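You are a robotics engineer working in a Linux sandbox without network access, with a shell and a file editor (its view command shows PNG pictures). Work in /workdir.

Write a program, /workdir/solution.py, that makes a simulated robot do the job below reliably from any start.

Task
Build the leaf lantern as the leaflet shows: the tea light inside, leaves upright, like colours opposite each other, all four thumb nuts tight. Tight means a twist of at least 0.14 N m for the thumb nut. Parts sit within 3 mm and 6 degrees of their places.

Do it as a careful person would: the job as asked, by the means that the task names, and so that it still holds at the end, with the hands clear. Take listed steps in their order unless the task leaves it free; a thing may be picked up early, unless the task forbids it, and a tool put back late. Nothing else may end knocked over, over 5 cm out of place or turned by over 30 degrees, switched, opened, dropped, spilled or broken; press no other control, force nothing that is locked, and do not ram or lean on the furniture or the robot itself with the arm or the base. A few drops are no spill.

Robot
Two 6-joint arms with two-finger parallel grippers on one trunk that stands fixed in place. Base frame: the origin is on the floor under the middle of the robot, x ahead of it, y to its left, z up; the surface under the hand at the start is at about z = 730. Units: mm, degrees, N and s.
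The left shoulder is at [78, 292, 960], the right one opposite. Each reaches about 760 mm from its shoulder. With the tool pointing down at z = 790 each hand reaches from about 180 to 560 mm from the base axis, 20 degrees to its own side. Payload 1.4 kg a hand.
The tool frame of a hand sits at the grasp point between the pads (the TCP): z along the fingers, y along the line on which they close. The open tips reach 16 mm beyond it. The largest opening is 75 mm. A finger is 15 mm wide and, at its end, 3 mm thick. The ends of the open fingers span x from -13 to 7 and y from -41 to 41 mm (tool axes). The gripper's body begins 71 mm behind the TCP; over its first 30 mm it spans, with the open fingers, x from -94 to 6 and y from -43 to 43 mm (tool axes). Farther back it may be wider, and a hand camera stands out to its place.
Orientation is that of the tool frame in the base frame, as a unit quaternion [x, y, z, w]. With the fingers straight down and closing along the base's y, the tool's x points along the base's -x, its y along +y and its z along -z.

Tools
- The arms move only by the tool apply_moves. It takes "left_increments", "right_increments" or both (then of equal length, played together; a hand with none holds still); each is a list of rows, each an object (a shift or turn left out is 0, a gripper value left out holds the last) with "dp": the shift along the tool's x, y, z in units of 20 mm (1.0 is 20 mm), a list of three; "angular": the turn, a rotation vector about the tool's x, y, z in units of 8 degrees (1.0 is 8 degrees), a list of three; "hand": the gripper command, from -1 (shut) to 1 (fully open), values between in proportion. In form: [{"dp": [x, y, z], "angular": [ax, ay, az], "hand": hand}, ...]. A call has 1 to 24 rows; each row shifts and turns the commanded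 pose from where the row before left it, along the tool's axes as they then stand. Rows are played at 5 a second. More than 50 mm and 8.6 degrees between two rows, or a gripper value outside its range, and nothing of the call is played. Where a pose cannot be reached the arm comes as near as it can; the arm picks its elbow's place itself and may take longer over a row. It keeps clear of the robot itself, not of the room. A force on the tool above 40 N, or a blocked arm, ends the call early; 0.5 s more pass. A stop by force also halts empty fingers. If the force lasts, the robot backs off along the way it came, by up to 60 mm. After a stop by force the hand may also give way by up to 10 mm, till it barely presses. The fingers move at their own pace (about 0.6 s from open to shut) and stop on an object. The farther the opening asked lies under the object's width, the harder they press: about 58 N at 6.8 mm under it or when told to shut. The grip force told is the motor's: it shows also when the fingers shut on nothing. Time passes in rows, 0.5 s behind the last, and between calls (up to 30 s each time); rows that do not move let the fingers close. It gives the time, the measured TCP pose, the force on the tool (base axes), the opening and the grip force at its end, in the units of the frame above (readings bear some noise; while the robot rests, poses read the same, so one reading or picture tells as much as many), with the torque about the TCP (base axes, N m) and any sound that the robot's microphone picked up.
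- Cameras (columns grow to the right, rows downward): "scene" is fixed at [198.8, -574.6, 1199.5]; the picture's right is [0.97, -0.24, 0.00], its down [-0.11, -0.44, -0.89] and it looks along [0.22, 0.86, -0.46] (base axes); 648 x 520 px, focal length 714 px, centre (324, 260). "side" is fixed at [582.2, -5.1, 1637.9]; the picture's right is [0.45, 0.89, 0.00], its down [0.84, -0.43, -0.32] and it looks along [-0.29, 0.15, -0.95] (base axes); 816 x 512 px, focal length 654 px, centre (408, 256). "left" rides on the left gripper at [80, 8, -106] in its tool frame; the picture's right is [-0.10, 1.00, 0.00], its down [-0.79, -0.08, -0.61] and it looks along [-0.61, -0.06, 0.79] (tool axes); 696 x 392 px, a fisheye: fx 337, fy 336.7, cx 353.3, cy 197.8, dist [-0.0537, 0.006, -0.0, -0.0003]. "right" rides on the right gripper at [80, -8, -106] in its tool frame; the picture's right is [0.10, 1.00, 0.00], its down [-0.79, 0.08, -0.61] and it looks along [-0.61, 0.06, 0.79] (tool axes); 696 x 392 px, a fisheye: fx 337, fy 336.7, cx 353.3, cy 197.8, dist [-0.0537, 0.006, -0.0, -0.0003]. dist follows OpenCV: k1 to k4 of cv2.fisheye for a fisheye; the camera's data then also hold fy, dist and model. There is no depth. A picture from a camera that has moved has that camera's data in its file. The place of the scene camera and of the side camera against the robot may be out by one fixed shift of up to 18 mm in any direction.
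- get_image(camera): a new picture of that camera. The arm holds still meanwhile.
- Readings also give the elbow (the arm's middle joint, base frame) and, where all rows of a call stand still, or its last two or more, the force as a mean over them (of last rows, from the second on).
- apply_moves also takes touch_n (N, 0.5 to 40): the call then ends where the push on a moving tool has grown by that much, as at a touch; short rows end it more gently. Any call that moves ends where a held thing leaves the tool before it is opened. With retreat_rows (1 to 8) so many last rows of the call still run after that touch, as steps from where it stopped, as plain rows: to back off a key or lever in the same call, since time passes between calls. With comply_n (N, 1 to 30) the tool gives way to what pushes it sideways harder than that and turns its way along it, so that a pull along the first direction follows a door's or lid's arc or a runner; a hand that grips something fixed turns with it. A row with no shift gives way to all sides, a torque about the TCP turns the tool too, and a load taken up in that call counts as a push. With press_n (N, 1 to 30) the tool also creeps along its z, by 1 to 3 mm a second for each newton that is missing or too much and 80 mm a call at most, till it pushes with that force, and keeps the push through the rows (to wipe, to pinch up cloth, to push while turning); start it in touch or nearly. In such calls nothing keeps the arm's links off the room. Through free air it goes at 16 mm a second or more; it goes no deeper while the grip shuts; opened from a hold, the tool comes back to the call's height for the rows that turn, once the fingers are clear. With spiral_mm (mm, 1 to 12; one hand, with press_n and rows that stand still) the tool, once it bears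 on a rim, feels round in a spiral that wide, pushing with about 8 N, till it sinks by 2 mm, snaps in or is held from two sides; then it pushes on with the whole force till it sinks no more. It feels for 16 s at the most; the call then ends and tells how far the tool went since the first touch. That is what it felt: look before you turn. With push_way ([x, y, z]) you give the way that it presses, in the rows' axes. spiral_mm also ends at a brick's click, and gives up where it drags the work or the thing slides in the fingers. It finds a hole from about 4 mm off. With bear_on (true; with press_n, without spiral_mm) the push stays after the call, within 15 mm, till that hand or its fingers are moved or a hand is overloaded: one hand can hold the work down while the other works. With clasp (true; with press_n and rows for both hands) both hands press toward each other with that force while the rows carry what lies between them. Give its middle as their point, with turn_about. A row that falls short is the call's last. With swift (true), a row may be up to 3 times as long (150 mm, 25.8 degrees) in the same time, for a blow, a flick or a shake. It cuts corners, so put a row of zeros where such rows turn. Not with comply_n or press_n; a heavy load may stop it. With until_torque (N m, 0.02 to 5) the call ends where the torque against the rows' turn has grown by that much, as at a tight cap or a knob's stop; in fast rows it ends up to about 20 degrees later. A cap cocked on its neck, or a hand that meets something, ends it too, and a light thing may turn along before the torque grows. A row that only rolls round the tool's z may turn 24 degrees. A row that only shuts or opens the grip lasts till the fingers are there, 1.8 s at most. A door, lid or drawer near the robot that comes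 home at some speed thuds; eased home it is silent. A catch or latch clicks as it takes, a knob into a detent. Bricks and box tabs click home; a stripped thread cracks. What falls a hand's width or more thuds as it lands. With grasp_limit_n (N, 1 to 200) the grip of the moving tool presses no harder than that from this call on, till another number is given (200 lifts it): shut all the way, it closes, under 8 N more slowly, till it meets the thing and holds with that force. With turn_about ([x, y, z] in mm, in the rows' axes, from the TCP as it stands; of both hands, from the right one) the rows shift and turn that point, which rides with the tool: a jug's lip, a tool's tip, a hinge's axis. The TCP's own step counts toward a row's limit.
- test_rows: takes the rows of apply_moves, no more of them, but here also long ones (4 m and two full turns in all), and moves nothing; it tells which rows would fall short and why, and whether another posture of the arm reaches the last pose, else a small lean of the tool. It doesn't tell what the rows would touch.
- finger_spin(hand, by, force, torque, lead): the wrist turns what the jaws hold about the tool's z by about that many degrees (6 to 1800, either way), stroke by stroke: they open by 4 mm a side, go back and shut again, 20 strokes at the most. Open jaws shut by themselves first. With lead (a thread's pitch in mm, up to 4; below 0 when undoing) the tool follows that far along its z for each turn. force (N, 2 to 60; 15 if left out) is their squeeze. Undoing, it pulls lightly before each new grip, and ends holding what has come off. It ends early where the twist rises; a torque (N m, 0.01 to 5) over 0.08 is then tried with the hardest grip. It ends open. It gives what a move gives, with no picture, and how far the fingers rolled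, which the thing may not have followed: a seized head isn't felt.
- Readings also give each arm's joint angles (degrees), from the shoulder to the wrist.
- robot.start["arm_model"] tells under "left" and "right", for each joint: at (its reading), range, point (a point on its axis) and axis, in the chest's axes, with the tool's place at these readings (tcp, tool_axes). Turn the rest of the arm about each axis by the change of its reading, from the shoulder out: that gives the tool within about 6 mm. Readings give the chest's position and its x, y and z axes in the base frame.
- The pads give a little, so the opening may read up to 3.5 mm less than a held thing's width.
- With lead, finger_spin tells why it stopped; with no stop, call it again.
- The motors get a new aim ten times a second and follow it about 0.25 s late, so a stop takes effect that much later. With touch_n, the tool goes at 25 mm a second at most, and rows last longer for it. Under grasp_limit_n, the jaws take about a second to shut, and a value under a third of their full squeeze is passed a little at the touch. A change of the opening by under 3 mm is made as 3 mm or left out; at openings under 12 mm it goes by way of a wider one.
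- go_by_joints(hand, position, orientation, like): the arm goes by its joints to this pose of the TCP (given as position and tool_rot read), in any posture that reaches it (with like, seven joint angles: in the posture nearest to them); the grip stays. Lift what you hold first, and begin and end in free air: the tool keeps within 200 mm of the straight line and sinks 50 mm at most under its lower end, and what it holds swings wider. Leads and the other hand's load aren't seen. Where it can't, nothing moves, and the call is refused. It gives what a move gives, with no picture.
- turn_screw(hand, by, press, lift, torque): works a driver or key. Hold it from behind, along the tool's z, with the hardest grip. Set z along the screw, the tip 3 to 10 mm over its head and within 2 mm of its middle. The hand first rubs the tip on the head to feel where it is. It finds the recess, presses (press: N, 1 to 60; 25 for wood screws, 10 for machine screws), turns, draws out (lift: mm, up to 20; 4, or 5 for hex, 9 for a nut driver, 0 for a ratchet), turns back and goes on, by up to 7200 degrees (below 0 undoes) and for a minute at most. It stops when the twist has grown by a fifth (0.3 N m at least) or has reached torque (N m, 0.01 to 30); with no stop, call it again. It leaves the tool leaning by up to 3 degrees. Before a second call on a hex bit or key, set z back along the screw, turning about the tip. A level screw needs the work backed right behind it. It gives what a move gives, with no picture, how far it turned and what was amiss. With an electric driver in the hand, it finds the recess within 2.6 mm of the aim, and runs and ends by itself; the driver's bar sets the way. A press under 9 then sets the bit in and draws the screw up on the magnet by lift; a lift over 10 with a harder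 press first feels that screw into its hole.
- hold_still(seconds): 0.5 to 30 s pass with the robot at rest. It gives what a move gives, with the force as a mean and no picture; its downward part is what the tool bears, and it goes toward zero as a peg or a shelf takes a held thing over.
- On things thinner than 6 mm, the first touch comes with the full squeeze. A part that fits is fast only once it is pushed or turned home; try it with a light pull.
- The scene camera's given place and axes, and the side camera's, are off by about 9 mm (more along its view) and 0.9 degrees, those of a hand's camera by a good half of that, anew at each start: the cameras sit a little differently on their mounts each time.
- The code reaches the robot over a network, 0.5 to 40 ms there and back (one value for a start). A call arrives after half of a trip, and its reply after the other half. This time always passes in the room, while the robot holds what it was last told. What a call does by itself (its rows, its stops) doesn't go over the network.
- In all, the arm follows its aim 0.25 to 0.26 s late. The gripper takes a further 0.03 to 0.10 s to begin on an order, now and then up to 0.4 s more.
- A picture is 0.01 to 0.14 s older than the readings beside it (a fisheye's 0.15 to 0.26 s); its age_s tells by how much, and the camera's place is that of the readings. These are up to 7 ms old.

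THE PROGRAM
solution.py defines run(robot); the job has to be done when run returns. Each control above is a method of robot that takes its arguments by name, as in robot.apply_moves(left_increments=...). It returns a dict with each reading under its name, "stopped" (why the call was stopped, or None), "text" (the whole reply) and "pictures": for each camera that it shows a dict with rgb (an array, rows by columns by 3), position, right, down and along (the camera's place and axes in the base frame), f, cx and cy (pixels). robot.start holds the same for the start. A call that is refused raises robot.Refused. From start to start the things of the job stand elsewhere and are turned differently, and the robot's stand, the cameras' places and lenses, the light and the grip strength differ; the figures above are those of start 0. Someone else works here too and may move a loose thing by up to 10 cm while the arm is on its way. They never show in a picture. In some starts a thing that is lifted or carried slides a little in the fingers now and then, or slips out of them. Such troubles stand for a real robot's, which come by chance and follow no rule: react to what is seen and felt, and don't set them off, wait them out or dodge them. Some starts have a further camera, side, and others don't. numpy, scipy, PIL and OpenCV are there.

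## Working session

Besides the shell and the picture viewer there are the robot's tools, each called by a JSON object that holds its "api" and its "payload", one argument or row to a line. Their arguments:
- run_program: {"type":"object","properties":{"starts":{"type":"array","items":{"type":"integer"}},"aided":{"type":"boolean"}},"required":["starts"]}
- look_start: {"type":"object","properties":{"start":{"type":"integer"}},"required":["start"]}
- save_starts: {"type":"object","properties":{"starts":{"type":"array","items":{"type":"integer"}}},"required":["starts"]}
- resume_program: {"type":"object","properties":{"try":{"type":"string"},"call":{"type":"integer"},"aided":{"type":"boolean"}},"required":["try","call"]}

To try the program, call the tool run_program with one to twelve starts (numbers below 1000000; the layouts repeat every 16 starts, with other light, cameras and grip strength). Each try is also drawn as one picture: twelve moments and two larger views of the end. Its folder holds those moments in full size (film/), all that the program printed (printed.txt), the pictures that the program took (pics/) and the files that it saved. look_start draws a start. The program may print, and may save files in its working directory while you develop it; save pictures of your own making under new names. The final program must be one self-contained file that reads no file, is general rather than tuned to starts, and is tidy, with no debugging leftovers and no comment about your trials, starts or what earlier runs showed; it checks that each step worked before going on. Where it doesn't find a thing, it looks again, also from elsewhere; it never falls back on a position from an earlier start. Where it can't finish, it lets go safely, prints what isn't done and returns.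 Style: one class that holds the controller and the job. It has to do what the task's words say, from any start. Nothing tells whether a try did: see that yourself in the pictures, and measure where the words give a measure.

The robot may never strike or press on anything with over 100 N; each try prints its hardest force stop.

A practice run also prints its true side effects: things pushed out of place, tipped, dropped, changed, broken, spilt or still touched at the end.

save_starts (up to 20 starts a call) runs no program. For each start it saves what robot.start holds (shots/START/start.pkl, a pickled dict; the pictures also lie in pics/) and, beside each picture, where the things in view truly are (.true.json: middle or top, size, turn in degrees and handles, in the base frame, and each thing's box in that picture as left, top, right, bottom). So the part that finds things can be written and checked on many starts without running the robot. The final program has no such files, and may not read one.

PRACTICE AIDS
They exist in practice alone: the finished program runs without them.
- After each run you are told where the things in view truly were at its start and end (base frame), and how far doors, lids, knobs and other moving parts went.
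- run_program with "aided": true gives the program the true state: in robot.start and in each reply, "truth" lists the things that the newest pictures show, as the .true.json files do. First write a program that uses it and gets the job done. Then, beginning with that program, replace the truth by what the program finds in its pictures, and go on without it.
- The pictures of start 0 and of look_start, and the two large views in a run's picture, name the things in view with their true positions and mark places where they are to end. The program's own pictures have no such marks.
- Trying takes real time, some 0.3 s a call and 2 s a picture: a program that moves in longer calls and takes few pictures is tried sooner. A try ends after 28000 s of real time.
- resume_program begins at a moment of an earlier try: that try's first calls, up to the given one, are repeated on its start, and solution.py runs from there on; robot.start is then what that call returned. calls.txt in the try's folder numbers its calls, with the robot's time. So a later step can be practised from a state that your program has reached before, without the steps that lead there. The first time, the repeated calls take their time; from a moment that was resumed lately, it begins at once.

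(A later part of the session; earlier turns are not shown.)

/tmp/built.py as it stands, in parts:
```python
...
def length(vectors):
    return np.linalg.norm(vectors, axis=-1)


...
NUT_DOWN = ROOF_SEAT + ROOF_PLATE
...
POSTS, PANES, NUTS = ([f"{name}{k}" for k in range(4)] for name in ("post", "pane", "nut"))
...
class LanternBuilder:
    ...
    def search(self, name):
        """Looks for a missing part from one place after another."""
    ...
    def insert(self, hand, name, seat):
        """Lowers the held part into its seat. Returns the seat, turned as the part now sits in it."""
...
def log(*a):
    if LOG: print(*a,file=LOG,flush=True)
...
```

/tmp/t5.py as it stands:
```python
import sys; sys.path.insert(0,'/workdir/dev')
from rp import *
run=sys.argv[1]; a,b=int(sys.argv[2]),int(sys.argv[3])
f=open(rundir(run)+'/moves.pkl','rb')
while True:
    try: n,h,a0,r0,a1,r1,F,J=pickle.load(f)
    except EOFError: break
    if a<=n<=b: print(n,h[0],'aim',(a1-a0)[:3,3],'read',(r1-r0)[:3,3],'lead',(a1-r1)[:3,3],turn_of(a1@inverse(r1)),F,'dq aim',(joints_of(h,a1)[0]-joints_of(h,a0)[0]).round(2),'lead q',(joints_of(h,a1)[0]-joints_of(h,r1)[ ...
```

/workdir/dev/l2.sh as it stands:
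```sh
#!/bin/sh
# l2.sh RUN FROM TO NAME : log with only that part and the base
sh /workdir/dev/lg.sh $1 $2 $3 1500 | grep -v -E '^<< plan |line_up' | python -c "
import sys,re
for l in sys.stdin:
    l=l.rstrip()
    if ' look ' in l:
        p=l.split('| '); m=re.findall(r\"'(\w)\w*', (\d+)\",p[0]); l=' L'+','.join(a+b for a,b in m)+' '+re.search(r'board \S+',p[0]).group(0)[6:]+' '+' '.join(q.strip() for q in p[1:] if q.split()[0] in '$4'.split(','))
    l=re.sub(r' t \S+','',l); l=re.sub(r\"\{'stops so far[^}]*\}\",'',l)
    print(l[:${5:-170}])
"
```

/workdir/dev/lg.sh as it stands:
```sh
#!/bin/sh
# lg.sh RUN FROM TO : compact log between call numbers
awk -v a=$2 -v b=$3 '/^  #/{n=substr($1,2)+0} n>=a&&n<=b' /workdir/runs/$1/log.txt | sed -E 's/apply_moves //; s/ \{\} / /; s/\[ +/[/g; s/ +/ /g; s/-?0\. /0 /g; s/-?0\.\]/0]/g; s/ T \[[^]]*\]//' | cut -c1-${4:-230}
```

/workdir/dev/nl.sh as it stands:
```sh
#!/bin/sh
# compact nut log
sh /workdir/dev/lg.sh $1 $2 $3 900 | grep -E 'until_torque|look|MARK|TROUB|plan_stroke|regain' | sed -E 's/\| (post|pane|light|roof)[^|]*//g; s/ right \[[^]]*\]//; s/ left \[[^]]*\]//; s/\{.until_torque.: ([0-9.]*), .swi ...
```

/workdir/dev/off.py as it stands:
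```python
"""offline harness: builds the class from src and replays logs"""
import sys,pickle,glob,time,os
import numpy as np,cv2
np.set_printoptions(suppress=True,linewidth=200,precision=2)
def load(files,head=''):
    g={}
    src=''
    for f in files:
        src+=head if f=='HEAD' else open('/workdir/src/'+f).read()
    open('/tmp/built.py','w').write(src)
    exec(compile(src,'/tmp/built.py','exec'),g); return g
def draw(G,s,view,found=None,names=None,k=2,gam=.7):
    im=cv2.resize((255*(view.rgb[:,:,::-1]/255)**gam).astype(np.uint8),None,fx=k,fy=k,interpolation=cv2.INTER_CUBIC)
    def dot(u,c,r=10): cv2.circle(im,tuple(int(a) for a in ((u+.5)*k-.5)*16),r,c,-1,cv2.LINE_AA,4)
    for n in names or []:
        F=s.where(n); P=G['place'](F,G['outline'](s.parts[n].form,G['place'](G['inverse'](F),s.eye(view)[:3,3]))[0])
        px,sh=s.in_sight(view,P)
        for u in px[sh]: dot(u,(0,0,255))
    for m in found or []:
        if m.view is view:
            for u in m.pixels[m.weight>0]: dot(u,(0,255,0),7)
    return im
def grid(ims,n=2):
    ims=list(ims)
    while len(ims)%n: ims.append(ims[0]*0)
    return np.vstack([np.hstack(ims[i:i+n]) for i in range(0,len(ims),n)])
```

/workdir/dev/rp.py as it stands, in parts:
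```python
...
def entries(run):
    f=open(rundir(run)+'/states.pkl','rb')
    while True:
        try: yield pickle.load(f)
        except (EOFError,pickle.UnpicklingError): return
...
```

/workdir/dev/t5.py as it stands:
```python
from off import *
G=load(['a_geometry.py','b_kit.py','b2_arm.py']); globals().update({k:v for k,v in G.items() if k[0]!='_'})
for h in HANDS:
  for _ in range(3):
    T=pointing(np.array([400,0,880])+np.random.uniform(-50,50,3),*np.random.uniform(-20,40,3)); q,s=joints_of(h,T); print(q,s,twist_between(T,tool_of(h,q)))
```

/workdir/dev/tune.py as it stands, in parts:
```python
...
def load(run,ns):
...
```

```bash
cd /workdir; cat > /tmp/t6.py <<'E'
import sys; sys.path.insert(0,'/workdir/dev')
from rp import *
for run,lo in (('020_start4',80),('020_start12',160)):
    f=open(f'/workdir/runs/{run}/moves.pkl','rb'); R=[]
    while True:
        try: R.append(pickle.load(f))
        except EOFError: break
    L=np.array([np.r_[r[0],r[5][:3,3],r[4][:3,3]-r[5][:3,3],r[6]] for r in R if r[0]>lo])
    for l in L[(length(L[:,4:6])>5.5)|(L[:,6]<-4)|(L[:,6]>8)][::4]: print('   ',l.round(0))
E
cd dev; python /tmp/t6.py;  cat > /tmp/t8.py <<'E'
import re,glob,numpy as np
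for f in sorted(glob.glob('/workdir/runs/*/log.txt')):
    F=[];T=[]
    for l in open(f):
        m=re.search(r'apply_moves \w+ (\d+) .* F (\[[^]]*\]) T (\[[^]]*\])',l)
        if m and int(m.group(1))>6 and 'until' not in l: F.append(eval(m.group(2))); T.append(eval(m.group(3)))
    if len(F)>5: print(f.split('/')[-2],len(F),np.percentile(np.abs(F),90,axis=0).round(1),np.percentile(np.abs(T),90,axis=0).round(2))
E
python /tmp/t8.py
```

```text
    [558. 507. -81. 884.   1.   1.  -5.   1.   1.  10.]
    [766. 409.  21. 889.   6.   2.  -1.  -2.   2.   0.]
    [945. 419.  23. 880.  -5.   4.   5.   2.  -1.   0.]
    [954. 423.  19. 879.  -6.   6.   4.   1.  -1.  -0.]
    [960. 429.  16. 874.  -5.   2.   5.  -0.   1.   2.]
    [966. 425.  21. 877.  -6.   6.   7.   2.  -2.   0.]
    [971. 456.  19. 887.  -8.   4.   4.  -2.  -1.  -0.]
    [980. 338.  -5. 898.  -6.   7.   6.  -0.   0.   0.]
    [434. 469. -24. 939.   1.   0.  -5.   1.   1.   8.]
    [ 519.  428. -112.  850.    7.    8.   -0.    1.   -1.    4.]
    [ 538.  594. -268.  846.   23.    3.    9.   -2.    0.    1.]
    [622. 385. -45. 952.   2.   3.  10.   0.   0.   0.]
    [631. 387. -46. 952.   2.   2.   8.  -1.  -2.  -1.]
    [643. 387. -48. 949.   2.   3.   9.   3.   1.   2.]
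    [651. 389. -47. 952.   2.   3.  10.   2.   1.  -0.]
    [662. 387. -48. 945.   1.   2.   8.  -2.  -2.  -0.]
    [666. 389. -45. 952.   2.   3.   8.  -1.  -1.  -1.]
    [678. 389. -47. 951.   2.   3.  10.  -0.  -0.  -1.]
    [686. 388. -47. 951.   2.   3.   9.   2.   1.  -0.]
    [701. 388. -46. 968.   1.   1.   9.  -2.  -2.  -0.]
    [707. 386. -43. 951.   1.   2.  10.  -0.   1.  -0.]
    [716. 384. -44. 949.   1.   2.   9.   1.  -1.   1.]
    [726. 384. -42. 951.   1.   2.   9.   1.   0.   0.]
    [740. 383. -41. 952.   1.   2.   9.   0.   2.  -0.]
    [750. 385. -43. 951.   1.   3.  10.  -1.   0.  -1.]
    [760. 386. -44. 951.   1.   2.   9.   1.   1.   1.]
    [770. 386. -42. 951.   2.   1.  10.   2.   2.  -1.]
    [782. 385. -42. 950.   1.   2.  10.   1.   1.   0.]
    [788. 386. -41. 952.  -0.   1.   9.  -1.  -2.   0.]
    [800. 384. -43. 950.   1.   2.   8.   0.   1.   1.]
    [808. 384. -41. 952.   2.   1.  10.   0.   0.   0.]
    [822. 383. -22. 949.   4.   9.  10.  -1.  -1.  -0.]
    [828. 380. -23. 951.   4.   9.  11.  -1.  -0.  -0.]
    [839. 380. -25. 950.   4.   9.  10.  -3.  -2.  -1.]
    [845. 381. -23. 950.   5.   8.  11.  -1.   0.   0.]
    [853. 381. -24. 952.   4.   8.  11.  -1.  -1.  -1.]
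    [862. 380. -23. 950.   4.   8.  12.   2.   2.   1.]
    [868. 381. -23. 950.   4.   9.  11.  -1.   0.   0.]
    [879. 380. -24. 949.   4.   8.  10.  -1.  -1.  -1.]
    [885. 380. -24. 950.   4.   8.  11.   0.  -0.  -0.]
    [894. 380. -24. 950.   5.   8.  10.   0.   0.  -0.]
    [902. 380. -23. 951.   4.   7.   9.  -2.  -1.   0.]
    [910. 380. -23. 944.   3.   7.   7.   1.   1.   7.]
    [917. 380. -24. 948.   4.   8.  11.   0.   0.   0.]
    [923. 381. -24. 949.   4.   8.  10.  -1.  -1.  -0.]
    [931. 380. -25. 949.   4.   8.  10.  -0.  -0.   0.]
    [940. 381. -24. 950.   5.   8.  11.   2.   1.   2.]
    [954. 385. -24. 948.  -5.   3.   1.   1.   1.   7.]
    [960. 379. -26. 948. -13.   0.  -8.   1.   0.   8.]
    [966. 371. -29. 934.   0.   8.   3.   0.  -1.   6.]
    [972. 380. -24. 940.   5.  10.  12.   1.   2.  -1.]
    [980. 380. -26. 936.   5.   9.  11.   0.  -0.   0.]
    [989. 380. -23. 939.   5.   9.  11.  -1.  -1.   1.]
    [997. 381. -24. 941.   4.   8.  11.   0.   0.   0.]
    [1005.  379.  -24.  940.    5.    9.   10.   -1.    0.   -0.]
    [1013.  379.  -26.  939.    5.    9.   12.   -1.   -2.   -0.]
    [1021.  379.  -25.  940.    4.    8.   10.    1.   -1.   -1.]
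    [1029.  380.  -24.  936.    3.    8.    7.    0.   -1.    1.]
    [1037.  381.  -25.  935.    3.    8.    7.    0.   -0.    1.]
    [1043.  381.  -24.  940.    5.    9.   11.    0.    0.    1.]
005_start6 16 [1.8 1.7 1. ] [0.03 0.04 0.03]
007_start6 17 [1.1 1.1 1. ] [0.04 0.03 0.03]
008_start14 28 [2.  1.6 1.3] [0.03 0.03 0.03]
009_start14 34 [2.  1.3 1.2] [0.03 0.04 0.04]
011_start22 14 [1.9 1.8 1.1] [0.04 0.03 0.04]
011_start30 14 [1.9 1.1 1.2] [0.03 0.03 0.04]
011_start6 14 [1.3 1.8 0.8] [0.03 0.04 0.03]
012_start30 14 [1.8 1.8 1.1] [0.04 0.02 0.05]
012_start6 28 [2.8 2.3 1. ] [0.06 0.04 0.04]
013_start30 20 [2.  1.8 1.1] [0.03 0.04 0.04]
013_start6 17 [1.3 1.  0.9] [0.04 0.04 0.02]
014_start30 40 [2.2 1.8 1.4] [0.03 0.04 0.04]
014_start6 43 [2.5 1.9 1.1] [0.04 0.03 0.03]
015_start30 6 [1.6 2.5 0.7] [0.05 0.05 0.04]
017_start30 12 [1.9 2.  1.3] [0.03 0.03 0.04]
019_start101 21 [2.  1.4 1.2] [0.03 0.03 0.03]
019_start105 21 [2.  1.9 1.3] [0.04 0.04 0.05]
019_start106 20 [2.  1.2 1.2] [0.03 0.03 0.05]
019_start108 20 [1.8 1.4 0.7] [0.04 0.03 0.06]
019_start96 20 [1.9 1.3 1. ] [0.03 0.03 0.03]
019_start98 21 [2.3 1.2 0.9] [0.04 0.04 0.04]
020_start1 23 [2.7 1.4 1.3] [0.04 0.03 0.03]
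020_start12 52 [3.4 1.6 1.4] [0.03 0.04 0.04]
020_start4 84 [2.9 1.8 1.3] [0.05 0.05 0.04]
020_start6 15 [2.3 1.3 0.9] [0.05 0.05 0.04]
```

```bash
cd /workdir; sh dev/l2.sh 020_start12 526 560 pane1,pane2,pane3,pane0 260 | head -60; cd dev; python /tmp/t5.py 020_start12 526 560 | cut -c1-250
```

```text
 #526 left 11 w 74.9 F [1.0, -0.7, 0.2]
>> pick right pane3 <[-1.81 2.2 96.39] z[0.26 -0.31 -0.91] yaw -175>
>> travel right <[123.87 -236.63 126.21] z[0.35 0.26 -0.9 ] yaw -85> 22
 #527 right 20 w 22.0 F [-0.2, -0.3, 0.2]
 Lr528 0.70 pane3 0.60/80 [1.73 -2.92 0 -3.11 0 -0.22]
 #529 right 2 w 22.0 F [-2.3, -0.4, -0.6]
 Lr530 0.61 pane3 0.63/86 [-1.64 2.48 0.15 1.11 0 -0.06]
 #531 right 2 w 22.0 F [-1.3, -0.3, 0.5]
 Lr532 0.52 pane3 0.77/90 [-0.13 1.82 0.08 1.7 -0.01 0.28]
 #533 right 2 w 22.0 F [-0.5, 1.2, -0.4]
 #534 right 2 w 22.0 F [-1.5, -0.2, -0.3]
 #535 right 1 {'grasp_limit_n': 10} w 6.1 F [-4.3, 0.9, 3.9]
 Lr536 0.33 pane3 0.33/62 [-0.18 0.33 0 0.07 0 -0.17]
 #537 right 3 w 5.4 F [0.1, -1.1, -2.3]
 #538 right 1 {'grasp_limit_n': 200} w 2.5 F [-2.5, 0.0, 1.2]
 Lr539 0.24 pane3 0.13/37 [-0.14 -0.01 0.01 -0.01 0.07 -0.24]
<< regain base True 0.8s
 Lr539 0.25 pane3 0.11/37 [-0.08 0.03 0.01 0.01 0.04 -0.07] pane2 0.83/5 [0 0.03 0.05 -0.02 0.02 -0.08]
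<< regain pane3 False 0.2s
 Lr539 0.25 pane3 0.13/37 [-0.05 0 0 0 0.03 -0.02] pane2 0.83/5 [0 0 -0.01 0 0 0 ]
>> insert right pane3 seat<[-50 0 11.] z[0 0 1.] yaw 90>
>> travel right <[-116.44 -18.43 217.31] z[0.14 0.24 -0.96] yaw -114>
 #540 right 19 w 2.2 F [-1.3, -0.7, -0.5]
 Lr541,l542 0.46 pane3 0.37/146 [-4.72 -0.4 0.36 -0.07 1.93 0.33] pane0 1.00/29 [0 0.07 -0.11 -0.06 0 -0.29] pane1 0.71/42 [0 -0.04 -0.01 0.04 -0.06 0.38]
<< regain pane3 True 0.6s
 Lr541,l542 0.47 pane3 0.58/182 [0.04 0.57 0.02 0.36 -0.09 -0.1 ] pane0 1.00/29 [0 0.03 -0.01 -0.03 0 0.01] pane1 0.71/42 [0 -0.06 -0.04 0.05 -0.01 0.07]
 #543 right 2 w 2.2 F [-1.0, -1.6, -1.0]
 #544 right 2 w 2.2 F [1.3, 0.8, 0.1]
 #545 right 2 w 2.2 F [-0.8, -1.7, 0.0]
 #546 right 2 w 2.2 F [0.6, -0.6, -0.7]
 Lr547,l548 0.41 pane3 0.55/118 [-0.69 0.25 -0.3 0.29 -0.1 -0.05] pane0 0.96/25 [0 -0.03 0.08 0.03 -0.03 -0.12] pane1 0.88/34 [0 -0.18 -0.08 0.17 0 -0.03]
<< regain pane3 True 0.6s
 Lr547,l548 0.43 pane3 0.70/118 [-0.02 0.03 0.08 0.04 -0.05 -0.04] pane0 1.00/25 [0 -0.05 0.03 0.05 0.01 0.09] pane1 0.76/42 [0 0.04 0.09 -0.04 -0.01 0.08]
 #549 right 2 w 2.2 F [-1.6, -0.8, -0.8]
 #550 right 2 w 2.2 F [1.4, -0.3, -0.2]
 #551 right 2 w 2.2 F [-0.6, -0.9, -1.1]
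 Lr552,l553 0.43 pane3 0.72/117 [-0.9 -0.15 -0.21 -0.07 0.22 -0.16] pane0 0.92/24 [0 -0.01 0.01 0.01 0.02 0.28] pane1 0.49/35 [0 0.03 -0.11 -0.04 0.09 -0.7 ]
<< regain base True 1.6s
 Lr552,l553 0.43 pane3 0.72/118 [-0.08 -0.14 0.14 -0.04 -0.03 -0.08] pane0 0.96/24 [0 -0.01 0 0.01 -0.02 -0.25] pane1 0.86/35 [0 0.04 0.07 -0.04 -0.07 0.67]
 #554 right 2 w 2.2 F [2.1, 0.8, 0.5]
 #555 right 2 w 2.2 F [-0.3, -1.3, -0.9]
 Lr556,l557 0.42 pane3 0.70/118 [-0.13 -0.13 0.08 -0.04 -0.01 -0.04] pane0 0.96/24 [0 0.02 -0.01 -0.02 0 0.05] pane1 0.84/35 [0 0 0.02 0 -0.01 0.01]
 #558 right 2 w 2.2 F [1.3, 1.0, 0.0]
 #559 right 2 w 2.2 F [-2.0, -1.5, 0.0]
 Lr560,l561 0.38 pane3 0.67/118 [-0.15 0.07 0.14 0.05 0.07 -0.03] pane0 1.00/24 [0 0.06 -0.03 -0.05 0 -0.01] pane1 0.83/35 [0 -0.03 0.01 0.03 0.02 -0.23]
<< offset pane3 [1.36 -0.87 104.42 0.07 -0.31 0.07] 0.0s
526 l aim [-190.51 -101.02   -1.22] read [-190.  -102.2   -0.3] lead [ 1.61 -0.61  0.59] [0.27 0.01 0.39] [1.0, -0.7, 0.2] dq aim [-38.8  -35.2   45.66 -30.99 -39.21 -94.23] lead q [ 0.05  0.52 -0.67  0.42 -0.29 -0.25]
527 r aim [ 197.33 -149.38  -21.73] read [ 196.7 -149.7  -20.1] lead [2.36 1.21 0.2 ] [ 0.35 -0.06  0.19] [-0.2, -0.3, 0.2] dq aim [ -22.86   21.62  -29.95   -4.1   -25.1  -136.63] lead q [-0.02  0.71 -1.34  0.57 -0.4  -0.09]
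529 r aim [ -0.4   -0.2  -18.31] read [ -0.2   0.5 -20.5] lead [2.16 0.51 2.39] [ 0.14 -0.32  0.04] [-2.3, -0.4, -0.6] dq aim [  0.09  -2.83  10.45 -10.62   0.36   0.21] lead q [-0.    0.13 -0.69  0.23 -0.12  0.  ]
531 r aim [ -1.04  -2.03 -10.89] read [-0.3 -1.7 -8.8] lead [1.42 0.18 0.3 ] [ 0.03 -0.02 -0.09] [-1.3, -0.3, 0.5] dq aim [-0.16  1.26 -0.12 -0.25  0.12 -0.05] lead q [ 0.01  0.35 -0.71  0.32  0.01  0.11]
533 r aim [-0.07 -0.99 -1.43] read [ 0.4 -1.2 -1.7] lead [0.95 0.39 0.57] [-0.08 -0.   -0.03] [-0.5, 1.2, -0.4] dq aim [-0.13  1.78 -3.54  3.38 -0.1  -0.12] lead q [ 0.07  0.25 -0.61  0.34  0.11  0.07]
534 r aim [-0.14  1.21  0.22] read [ 0.1  1.4 -0.1] lead [0.71 0.2  0.89] [-0.19  0.29  0.18] [-1.5, -0.2, -0.3] dq aim [ 0.14  0.31 -0.73  0.74  0.06 -0.1 ] lead q [ 0.05  0.51 -1.27  1.09  0.12 -0.18]
535 r aim [0. 0. 0.] read [-7.  -0.3 -1.2] lead [7.71 0.5  2.09] [-0.28 -1.65  1.09] [-4.3, 0.9, 3.9] dq aim [0. 0. 0. 0. 0. 0.] lead q [ 0.01  0.39 -0.74 -1.01  0.04 -1.18]
537 r aim [-6.85 -0.37 28.2 ] read [-10.8  -3.1  19.8] lead [11.67  3.23 10.49] [ 0.41 -2.91  0.8 ] [0.1, -1.1, -2.3] dq aim [ 0.   -1.73 -3.65  6.56 -0.02  1.18] lead q [ 0.13 -0.31 -1.06 -1.43 -0.38 -0.6 ]
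538 r aim [0. 0. 0.] read [-11.3   0.5   1.6] lead [22.97  2.73  8.89] [-0.   -5.17  1.04] [-2.5, 0.0, 1.2] dq aim [0. 0. 0. 0. 0. 0.] lead q [ 0.16  0.48 -1.66 -3.76  0.13 -0.97]
540 r aim [-229.75  210.7    99.27] read [-207.3  213.5  108.4] lead [ 0.51 -0.07 -0.24] [ 0.15 -0.04  0.01] [-1.3, -0.7, -0.5] dq aim [ 33.05 -25.82  18.85  13.19   6.39  57.35] lead q [-0.09 -0.04  0.11 -0.19 -0.11 -0.08]
543 r aim [1.5  4.65 1.48] read [1.2 4.9 0.6] lead [ 0.81 -0.33  0.64] [ 0.08 -0.44 -0.18] [-1.0, -1.6, -1.0] dq aim [ 0.96  0.59 -1.17  0.07  1.73  1.43] lead q [-0.02 -0.31  0.35 -0.45  0.24  0.12]
544 r aim [1.22 0.75 1.37] read [ 0.9 -0.3  0.4] lead [1.13 0.73 1.61] [ 0.16 -0.45  0.09] [1.3, 0.8, 0.1] dq aim [ 0.1  -0.25  0.11 -0.44  0.33  0.08] lead q [ 0.04 -0.14 -0.13 -0.18  0.14 -0.07]
545 r aim [0.51 1.   1.05] read [0.7 1.9 2.2] lead [ 0.94 -0.17  0.46] [ 0.07 -0.27  0.09] [-0.8, -1.7, 0.0] dq aim [ 0.07  0.09 -0.37  0.12 -0.02 -0.13] lead q [-0.05 -0.11  0.07 -0.2   0.08 -0.16]
546 r aim [-0.03 -0.51 -0.72] read [-0.1 -0.2 -0.4] lead [ 1.01 -0.49  0.14] [ 0.01 -0.15  0.13] [0.6, -0.6, -0.7] dq aim [-0.06  0.04  0.09  0.   -0.05 -0.1 ] lead q [-0.1  -0.01 -0.02 -0.08  0.03 -0.25]
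549 r aim [-0.81  1.81 -0.89] read [-0.7  1.8 -1. ] lead [ 0.9  -0.47  0.25] [-0.2  -0.04 -0.03] [-1.6, -0.8, -0.8] dq aim [ 0.61  0.93 -1.21  1.    0.99  0.54] lead q [-0.06  0.21 -0.38  0.27  0.16 -0.06]
550 r aim [0.84 1.09 0.52] read [ 0.8  0.7 -0.2] lead [ 0.94 -0.08  0.97] [ 0.03 -0.07 -0.32] [1.4, -0.3, -0.2] dq aim [ 0.17  0.34 -0.63  0.27  0.36  0.18] lead q [-0.09  0.12 -0.4   0.2   0.07  0.23]
551 r aim [0.21 0.53 0.68] read [-0.1  0.2  0.5] lead [1.24 0.25 1.15] [ 0.15 -0.16 -0.26] [-0.6, -0.9, -1.1] dq aim [ 0.01 -0.01 -0.14 -0.   -0.01  0.27] lead q [-0.09  0.07 -0.36  0.06  0.02  0.17]
554 r aim [-1.43 -0.05 -0.08] read [-0.8  0.7 -0.3] lead [ 0.61 -0.49  1.37] [ 0.14 -0.01 -0.25] [2.1, 0.8, 0.5] dq aim [ 0.08 -0.16  0.25  0.03 -0.08  0.09] lead q [-0.15 -0.04 -0.26  0.19 -0.08  0.12]
555 r aim [0.29 0.26 0.76] read [0.  0.1 0.3] lead [ 0.9  -0.33  1.84] [ 0.31 -0.17 -0.16] [-0.3, -1.3, -0.9] dq aim [-0.01 -0.14  0.06 -0.14 -0.05 -0.09] lead q [-0.17 -0.2  -0.1  -0.02 -0.13  0.02]
558 r aim [-0.76 -0.17 -0.05] read [-0.2 -0.5  0.2] lead [0.34 0.   1.58] [ 0.23 -0.06 -0.19] [1.3, 1.0, 0.0] dq aim [ 0.05 -0.04  0.06  0.1   0.01  0.07] lead q [-0.09 -0.12 -0.17  0.09 -0.12  0.13]
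559 r aim [0.27 1.02 0.29] read [0.  0.8 0.8] lead [0.6  0.22 1.07] [ 0.15 -0.18 -0.06] [-2.0, -1.5, 0.0] dq aim [ 0.1   0.03 -0.11 -0.1   0.04  0.05] lead q [-0.03 -0.09 -0.1  -0.05  0.01  0.03]
```

```bash
cd /workdir; sh dev/l2.sh 020_start12 612 624 pane3 260 | head -30; cd dev; python /tmp/t5.py 020_start12 612 624 | cut -c1-250
```

```text
 #614 right 7 w 2.2 F [-4.4, -1.9, 13.3] stopped in row 5 (right hand): the force on the tool passed its limit at 46 N (the readings are from after the stop); the commanded pose is now the measured one 
!! TROUBLE 614 the right hand did not get there: stopped in row 5 (right hand): the force on the tool passed its limit at 46 N (the readings are from after the stop); the commanded pose is now the measured one
>> recover
>> back_off left
>> back_off right
 #615 right 3 w 2.2 F [-0.8, -1.3, -0.6] 
>> install [pane0 pane3] seat<[-50 0 11.] z[0 0 1.] yaw 90>
>> fetch [pane3] seat<[-50 0 11.] z[0 0 1.] yaw 90>
>> insert right pane3 seat<[-50 0 11.] z[0 0 1.] yaw 90>
>> travel left <[-210.89 454.97 232.12] z[0.07 0.03 -1. ] yaw 179> polite=False
 #616 left 17 w 74.9 F [-1.4, -0.5, -0.4] 
>> travel right <[-118.8 -8.18 223.8 ] z[0.2 0.22 -0.95] yaw -115>
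 #617 right 6 w 2.2 F [-0.4, 0.1, 0.6] 
<< lookout left <[-287.36 92.13 223.73] z[0.43 -0.25 -0.87] yaw 150> 0.1s
>> travel left <[-287.36 92.13 223.73] z[0.43 -0.25 -0.87] yaw 150> 75
 #618 left 15 w 74.9 F [-0.9, -0.8, 0.5] 
 Lr619,l620 0.29 pane3 0.35/143 [-10.29 0.44 1.37 0.21 5.89 -0.29]
<< regain pane3 True 0.5s
 Lr619,l620 0.35 pane3 0.70/171 [-0.29 -0.33 0.12 -0.22 -0.02 -0.09]
 #621 right 3 w 2.2 F [0.8, 0.8, -0.8] 
 #622 right 2 w 2.2 F [0.4, 0.4, 0.1] 
 #623 right 2 w 2.2 F [1.9, 0.9, 0.4] 
 Lr624,l625 0.34 pane3 0.58/171 [-0.05 -0.23 -0.15 -0.08 -0.03 0.16]
<< regain pane3 False 0.5s
 Lr624,l625 0.42 pane3 0.55/172 [-0.21 0.04 -0.01 0.03 0.05 0.02]
614 r aim [4.78 7.74 5.2 ] read [ 2.7  6.2 -4.7] lead [0. 0. 0.] [0. 0. 0.] [-4.4, -1.9, 13.3] dq aim [ 0.43 -3.28  4.2  -6.15  0.23  0.62] lead q [0. 0. 0. 0. 0. 0.]
615 r aim [ 0.1  -0.53 39.99] read [-1.7 -2.2 31.8] lead [1.8  1.67 8.19] [ 0.9  -1.21  0.08] [-0.8, -1.3, -0.6] dq aim [-0.07  0.12 -9.27  9.16 -0.02 -0.06] lead q [ 0.05 -0.85 -0.43 -0.23  0.07 -0.05]
616 l aim [ 26.09 361.01  28.71] read [ 27.4 361.6  26.7] lead [ 0.6 -1.2  2.6] [ 0.11 -0.11  0.  ] [-1.4, -0.5, -0.4] dq aim [ 75.87   8.53 -16.2   31.51   9.82  43.91] lead q [-0.29 -0.16 -0.44  0.44 -0.06 -0.29]
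617 r aim [ -7.77  -6.94 -16.44] read [ -8.7  -7.6 -16. ] lead [2.62 2.23 7.65] [ 1.03 -1.13 -0.04] [-0.4, 0.1, 0.6] dq aim [ 0.13  0.27  3.06 -0.37  0.43 -0.02] lead q [-0.02 -0.7  -0.6  -0.22 -0.06  0.03]
618 l aim [ -69.17 -341.55  -12.8 ] read [ -71.2 -341.5  -12.3] lead [ 2.53 -1.25  2.  ] [ 0.37 -0.22  0.2 ] [-0.9, -0.8, 0.5] dq aim [-81.41 -17.93  20.62 -25.62 -12.59 -49.22] lead q [ 0.05  0.7  -1.02  0.51 -0.42  0.02]
621 r aim [ 3.28 -0.01 -1.22] read [ 3.9  0.  -2.7] lead [2.11 2.31 9.23] [ 1.17 -1.19  0.11] [0.8, 0.8, -0.8] dq aim [ -2.81 -10.26  16.45 -17.23  -6.51  -1.08] lead q [-0.02 -0.96 -0.42 -0.27 -0.24 -0.03]
622 r aim [-0.81  1.89  1.67] read [-0.7  1.6  1.2] lead [2.  2.6 9.7] [ 1.17 -1.44  0.14] [0.4, 0.4, 0.1] dq aim [ 0.22 -0.23  0.03 -0.15 -0.17 -0.13] lead q [ 0.09 -1.12 -0.26 -0.47 -0.07 -0.02]
623 r aim [-0.23  0.63  0.7 ] read [-0.3  0.4  1.5] lead [2.07 2.83 8.9 ] [ 1.08 -1.2   0.1 ] [1.9, 0.9, 0.4] dq aim [ 0.13 -0.17  0.12 -0.18  0.1  -0.02] lead q [ 0.08 -0.84 -0.51 -0.27 -0.13  0.03]
```

```bash
cd /workdir; cat > /tmp/t9.py <<'E'
import sys; sys.path.insert(0,'/workdir/dev')
from rp import *
out=[]
for d in entries('020_start4'):
    if d['tag']=='study' and d['n']>595:
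        P=d['state']['parts']; nm=d['names'][0]
        if nm in NUTS and P[nm]['parent']=='base': out.append('%d:%.2f'%(d['n'],P[nm]['local'][2,3]-NUT_DOWN))
print(*out)
E
cd dev; python /tmp/t9.py; sh nl.sh 020_start4 600 700 | grep -v ' L' | cut -c1-110 | head -24
```

```text
599:5.90 602:5.09 604:5.02 610:5.32 616:5.00 622:4.63 628:4.21 634:3.97 640:3.48 646:3.02 653:2.77 659:2.49 665:2.05 672:1.59 678:1.31 684:0.86 691:0.47 697:0.11 699:0.54 703:0.01 705:-0.17 710:-0.15 712:-0.27 718:-0.30 720:-0.26 725:-0.29 727:-0.46 733:-0.36 735:-0.47 741:-0.45 743:-0.45 748:-0.45 781:5.90 785:4.86 787:5.09 793:5.29 799:5.08 805:4.74 812:4.10 821:3.65 828:3.04 834:2.64 840:2.32 847:1.62 853:1.20 858:0.61 860:0.42 865:0.26 867:-0.06 873:-0.05 875:-0.07 880:-0.05 882:-0.27 887:-0.01 889:-0.24 895:-0.32 897:-0.52 903:-0.21 905:-0.65 910:-0.43 912:-0.47 914:-0.46 918:-0.37 920:-0.54 925:-0.69 927:-0.64 932:-0.50 934:-0.70 939:-0.95 941:-0.61 943:-0.64 949:-0.46 951:-0.57 953:-0.59 959:-0.49 963:-0.62 965:-0.51 970:-0.68 970:-0.54 974:-0.54 974:-0.56 977:-0.73 977:-0.45 979:-0.52 979:-0.78 981:-0.98 981:-1.06
== MARK 600 nut2 t=508
<< plan_stroke nut2 [right <[-3.5 0 21.61] z[0.5 0 -0.87] yaw 180> 90.00 -40.00] 0.2s
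 #607 right 13 T0.15T t 518.7 w 20.8 F [-5.1, -1.9, -0.6] 
 #613 right 13 T0.15T t 528.7 w 20.5 F [-3.6, -3.2, -0.5] 
 #619 right 13 T0.15T t 538.6 w 19.2 F [-2.2, -2.7, -0.4] 
 #625 right 13 T0.15T t 547.7 w 19.2 F [-1.3, -3.7, 0.1] 
 #631 right 13 T0.15T t 556.4 w 19.2 F [-4.9, -3.3, -0.3] 
 #637 right 13 T0.15T t 565.9 w 19.2 F [-4.6, -2.2, -0.4] 
 #643 right 13 T0.15T t 575.0 w 19.2 F [-3.0, -2.6, 0.1] 
 #650 right 13 T0.15T t 585.5 w 19.2 F [-1.2, -3.1, -3.0] 
 #656 right 13 T0.15T t 596.6 w 19.2 F [-3.2, -2.2, 0.0] 
 #662 right 13 T0.15T t 607.0 w 19.2 F [-2.7, -2.6, -0.3] 
 #669 right 13 T0.15T t 616.6 w 19.2 F [-3.6, -2.6, -0.3] 
 #675 right 19 T0.15F t 626.7 w 19.2 F [1.4, 1.5, 2.0] 
 #681 right 19 T0.15F t 638.7 w 19.2 F [2.1, 1.3, -0.7] 
 #688 right 19 T0.15F t 650.8 w 19.2 F [-3.0, -3.8, -0.1] 
 #695 right 19 T0.15F t 662.5 w 19.2 F [0.8, -0.2, 2.5] TORQUE row 14
```

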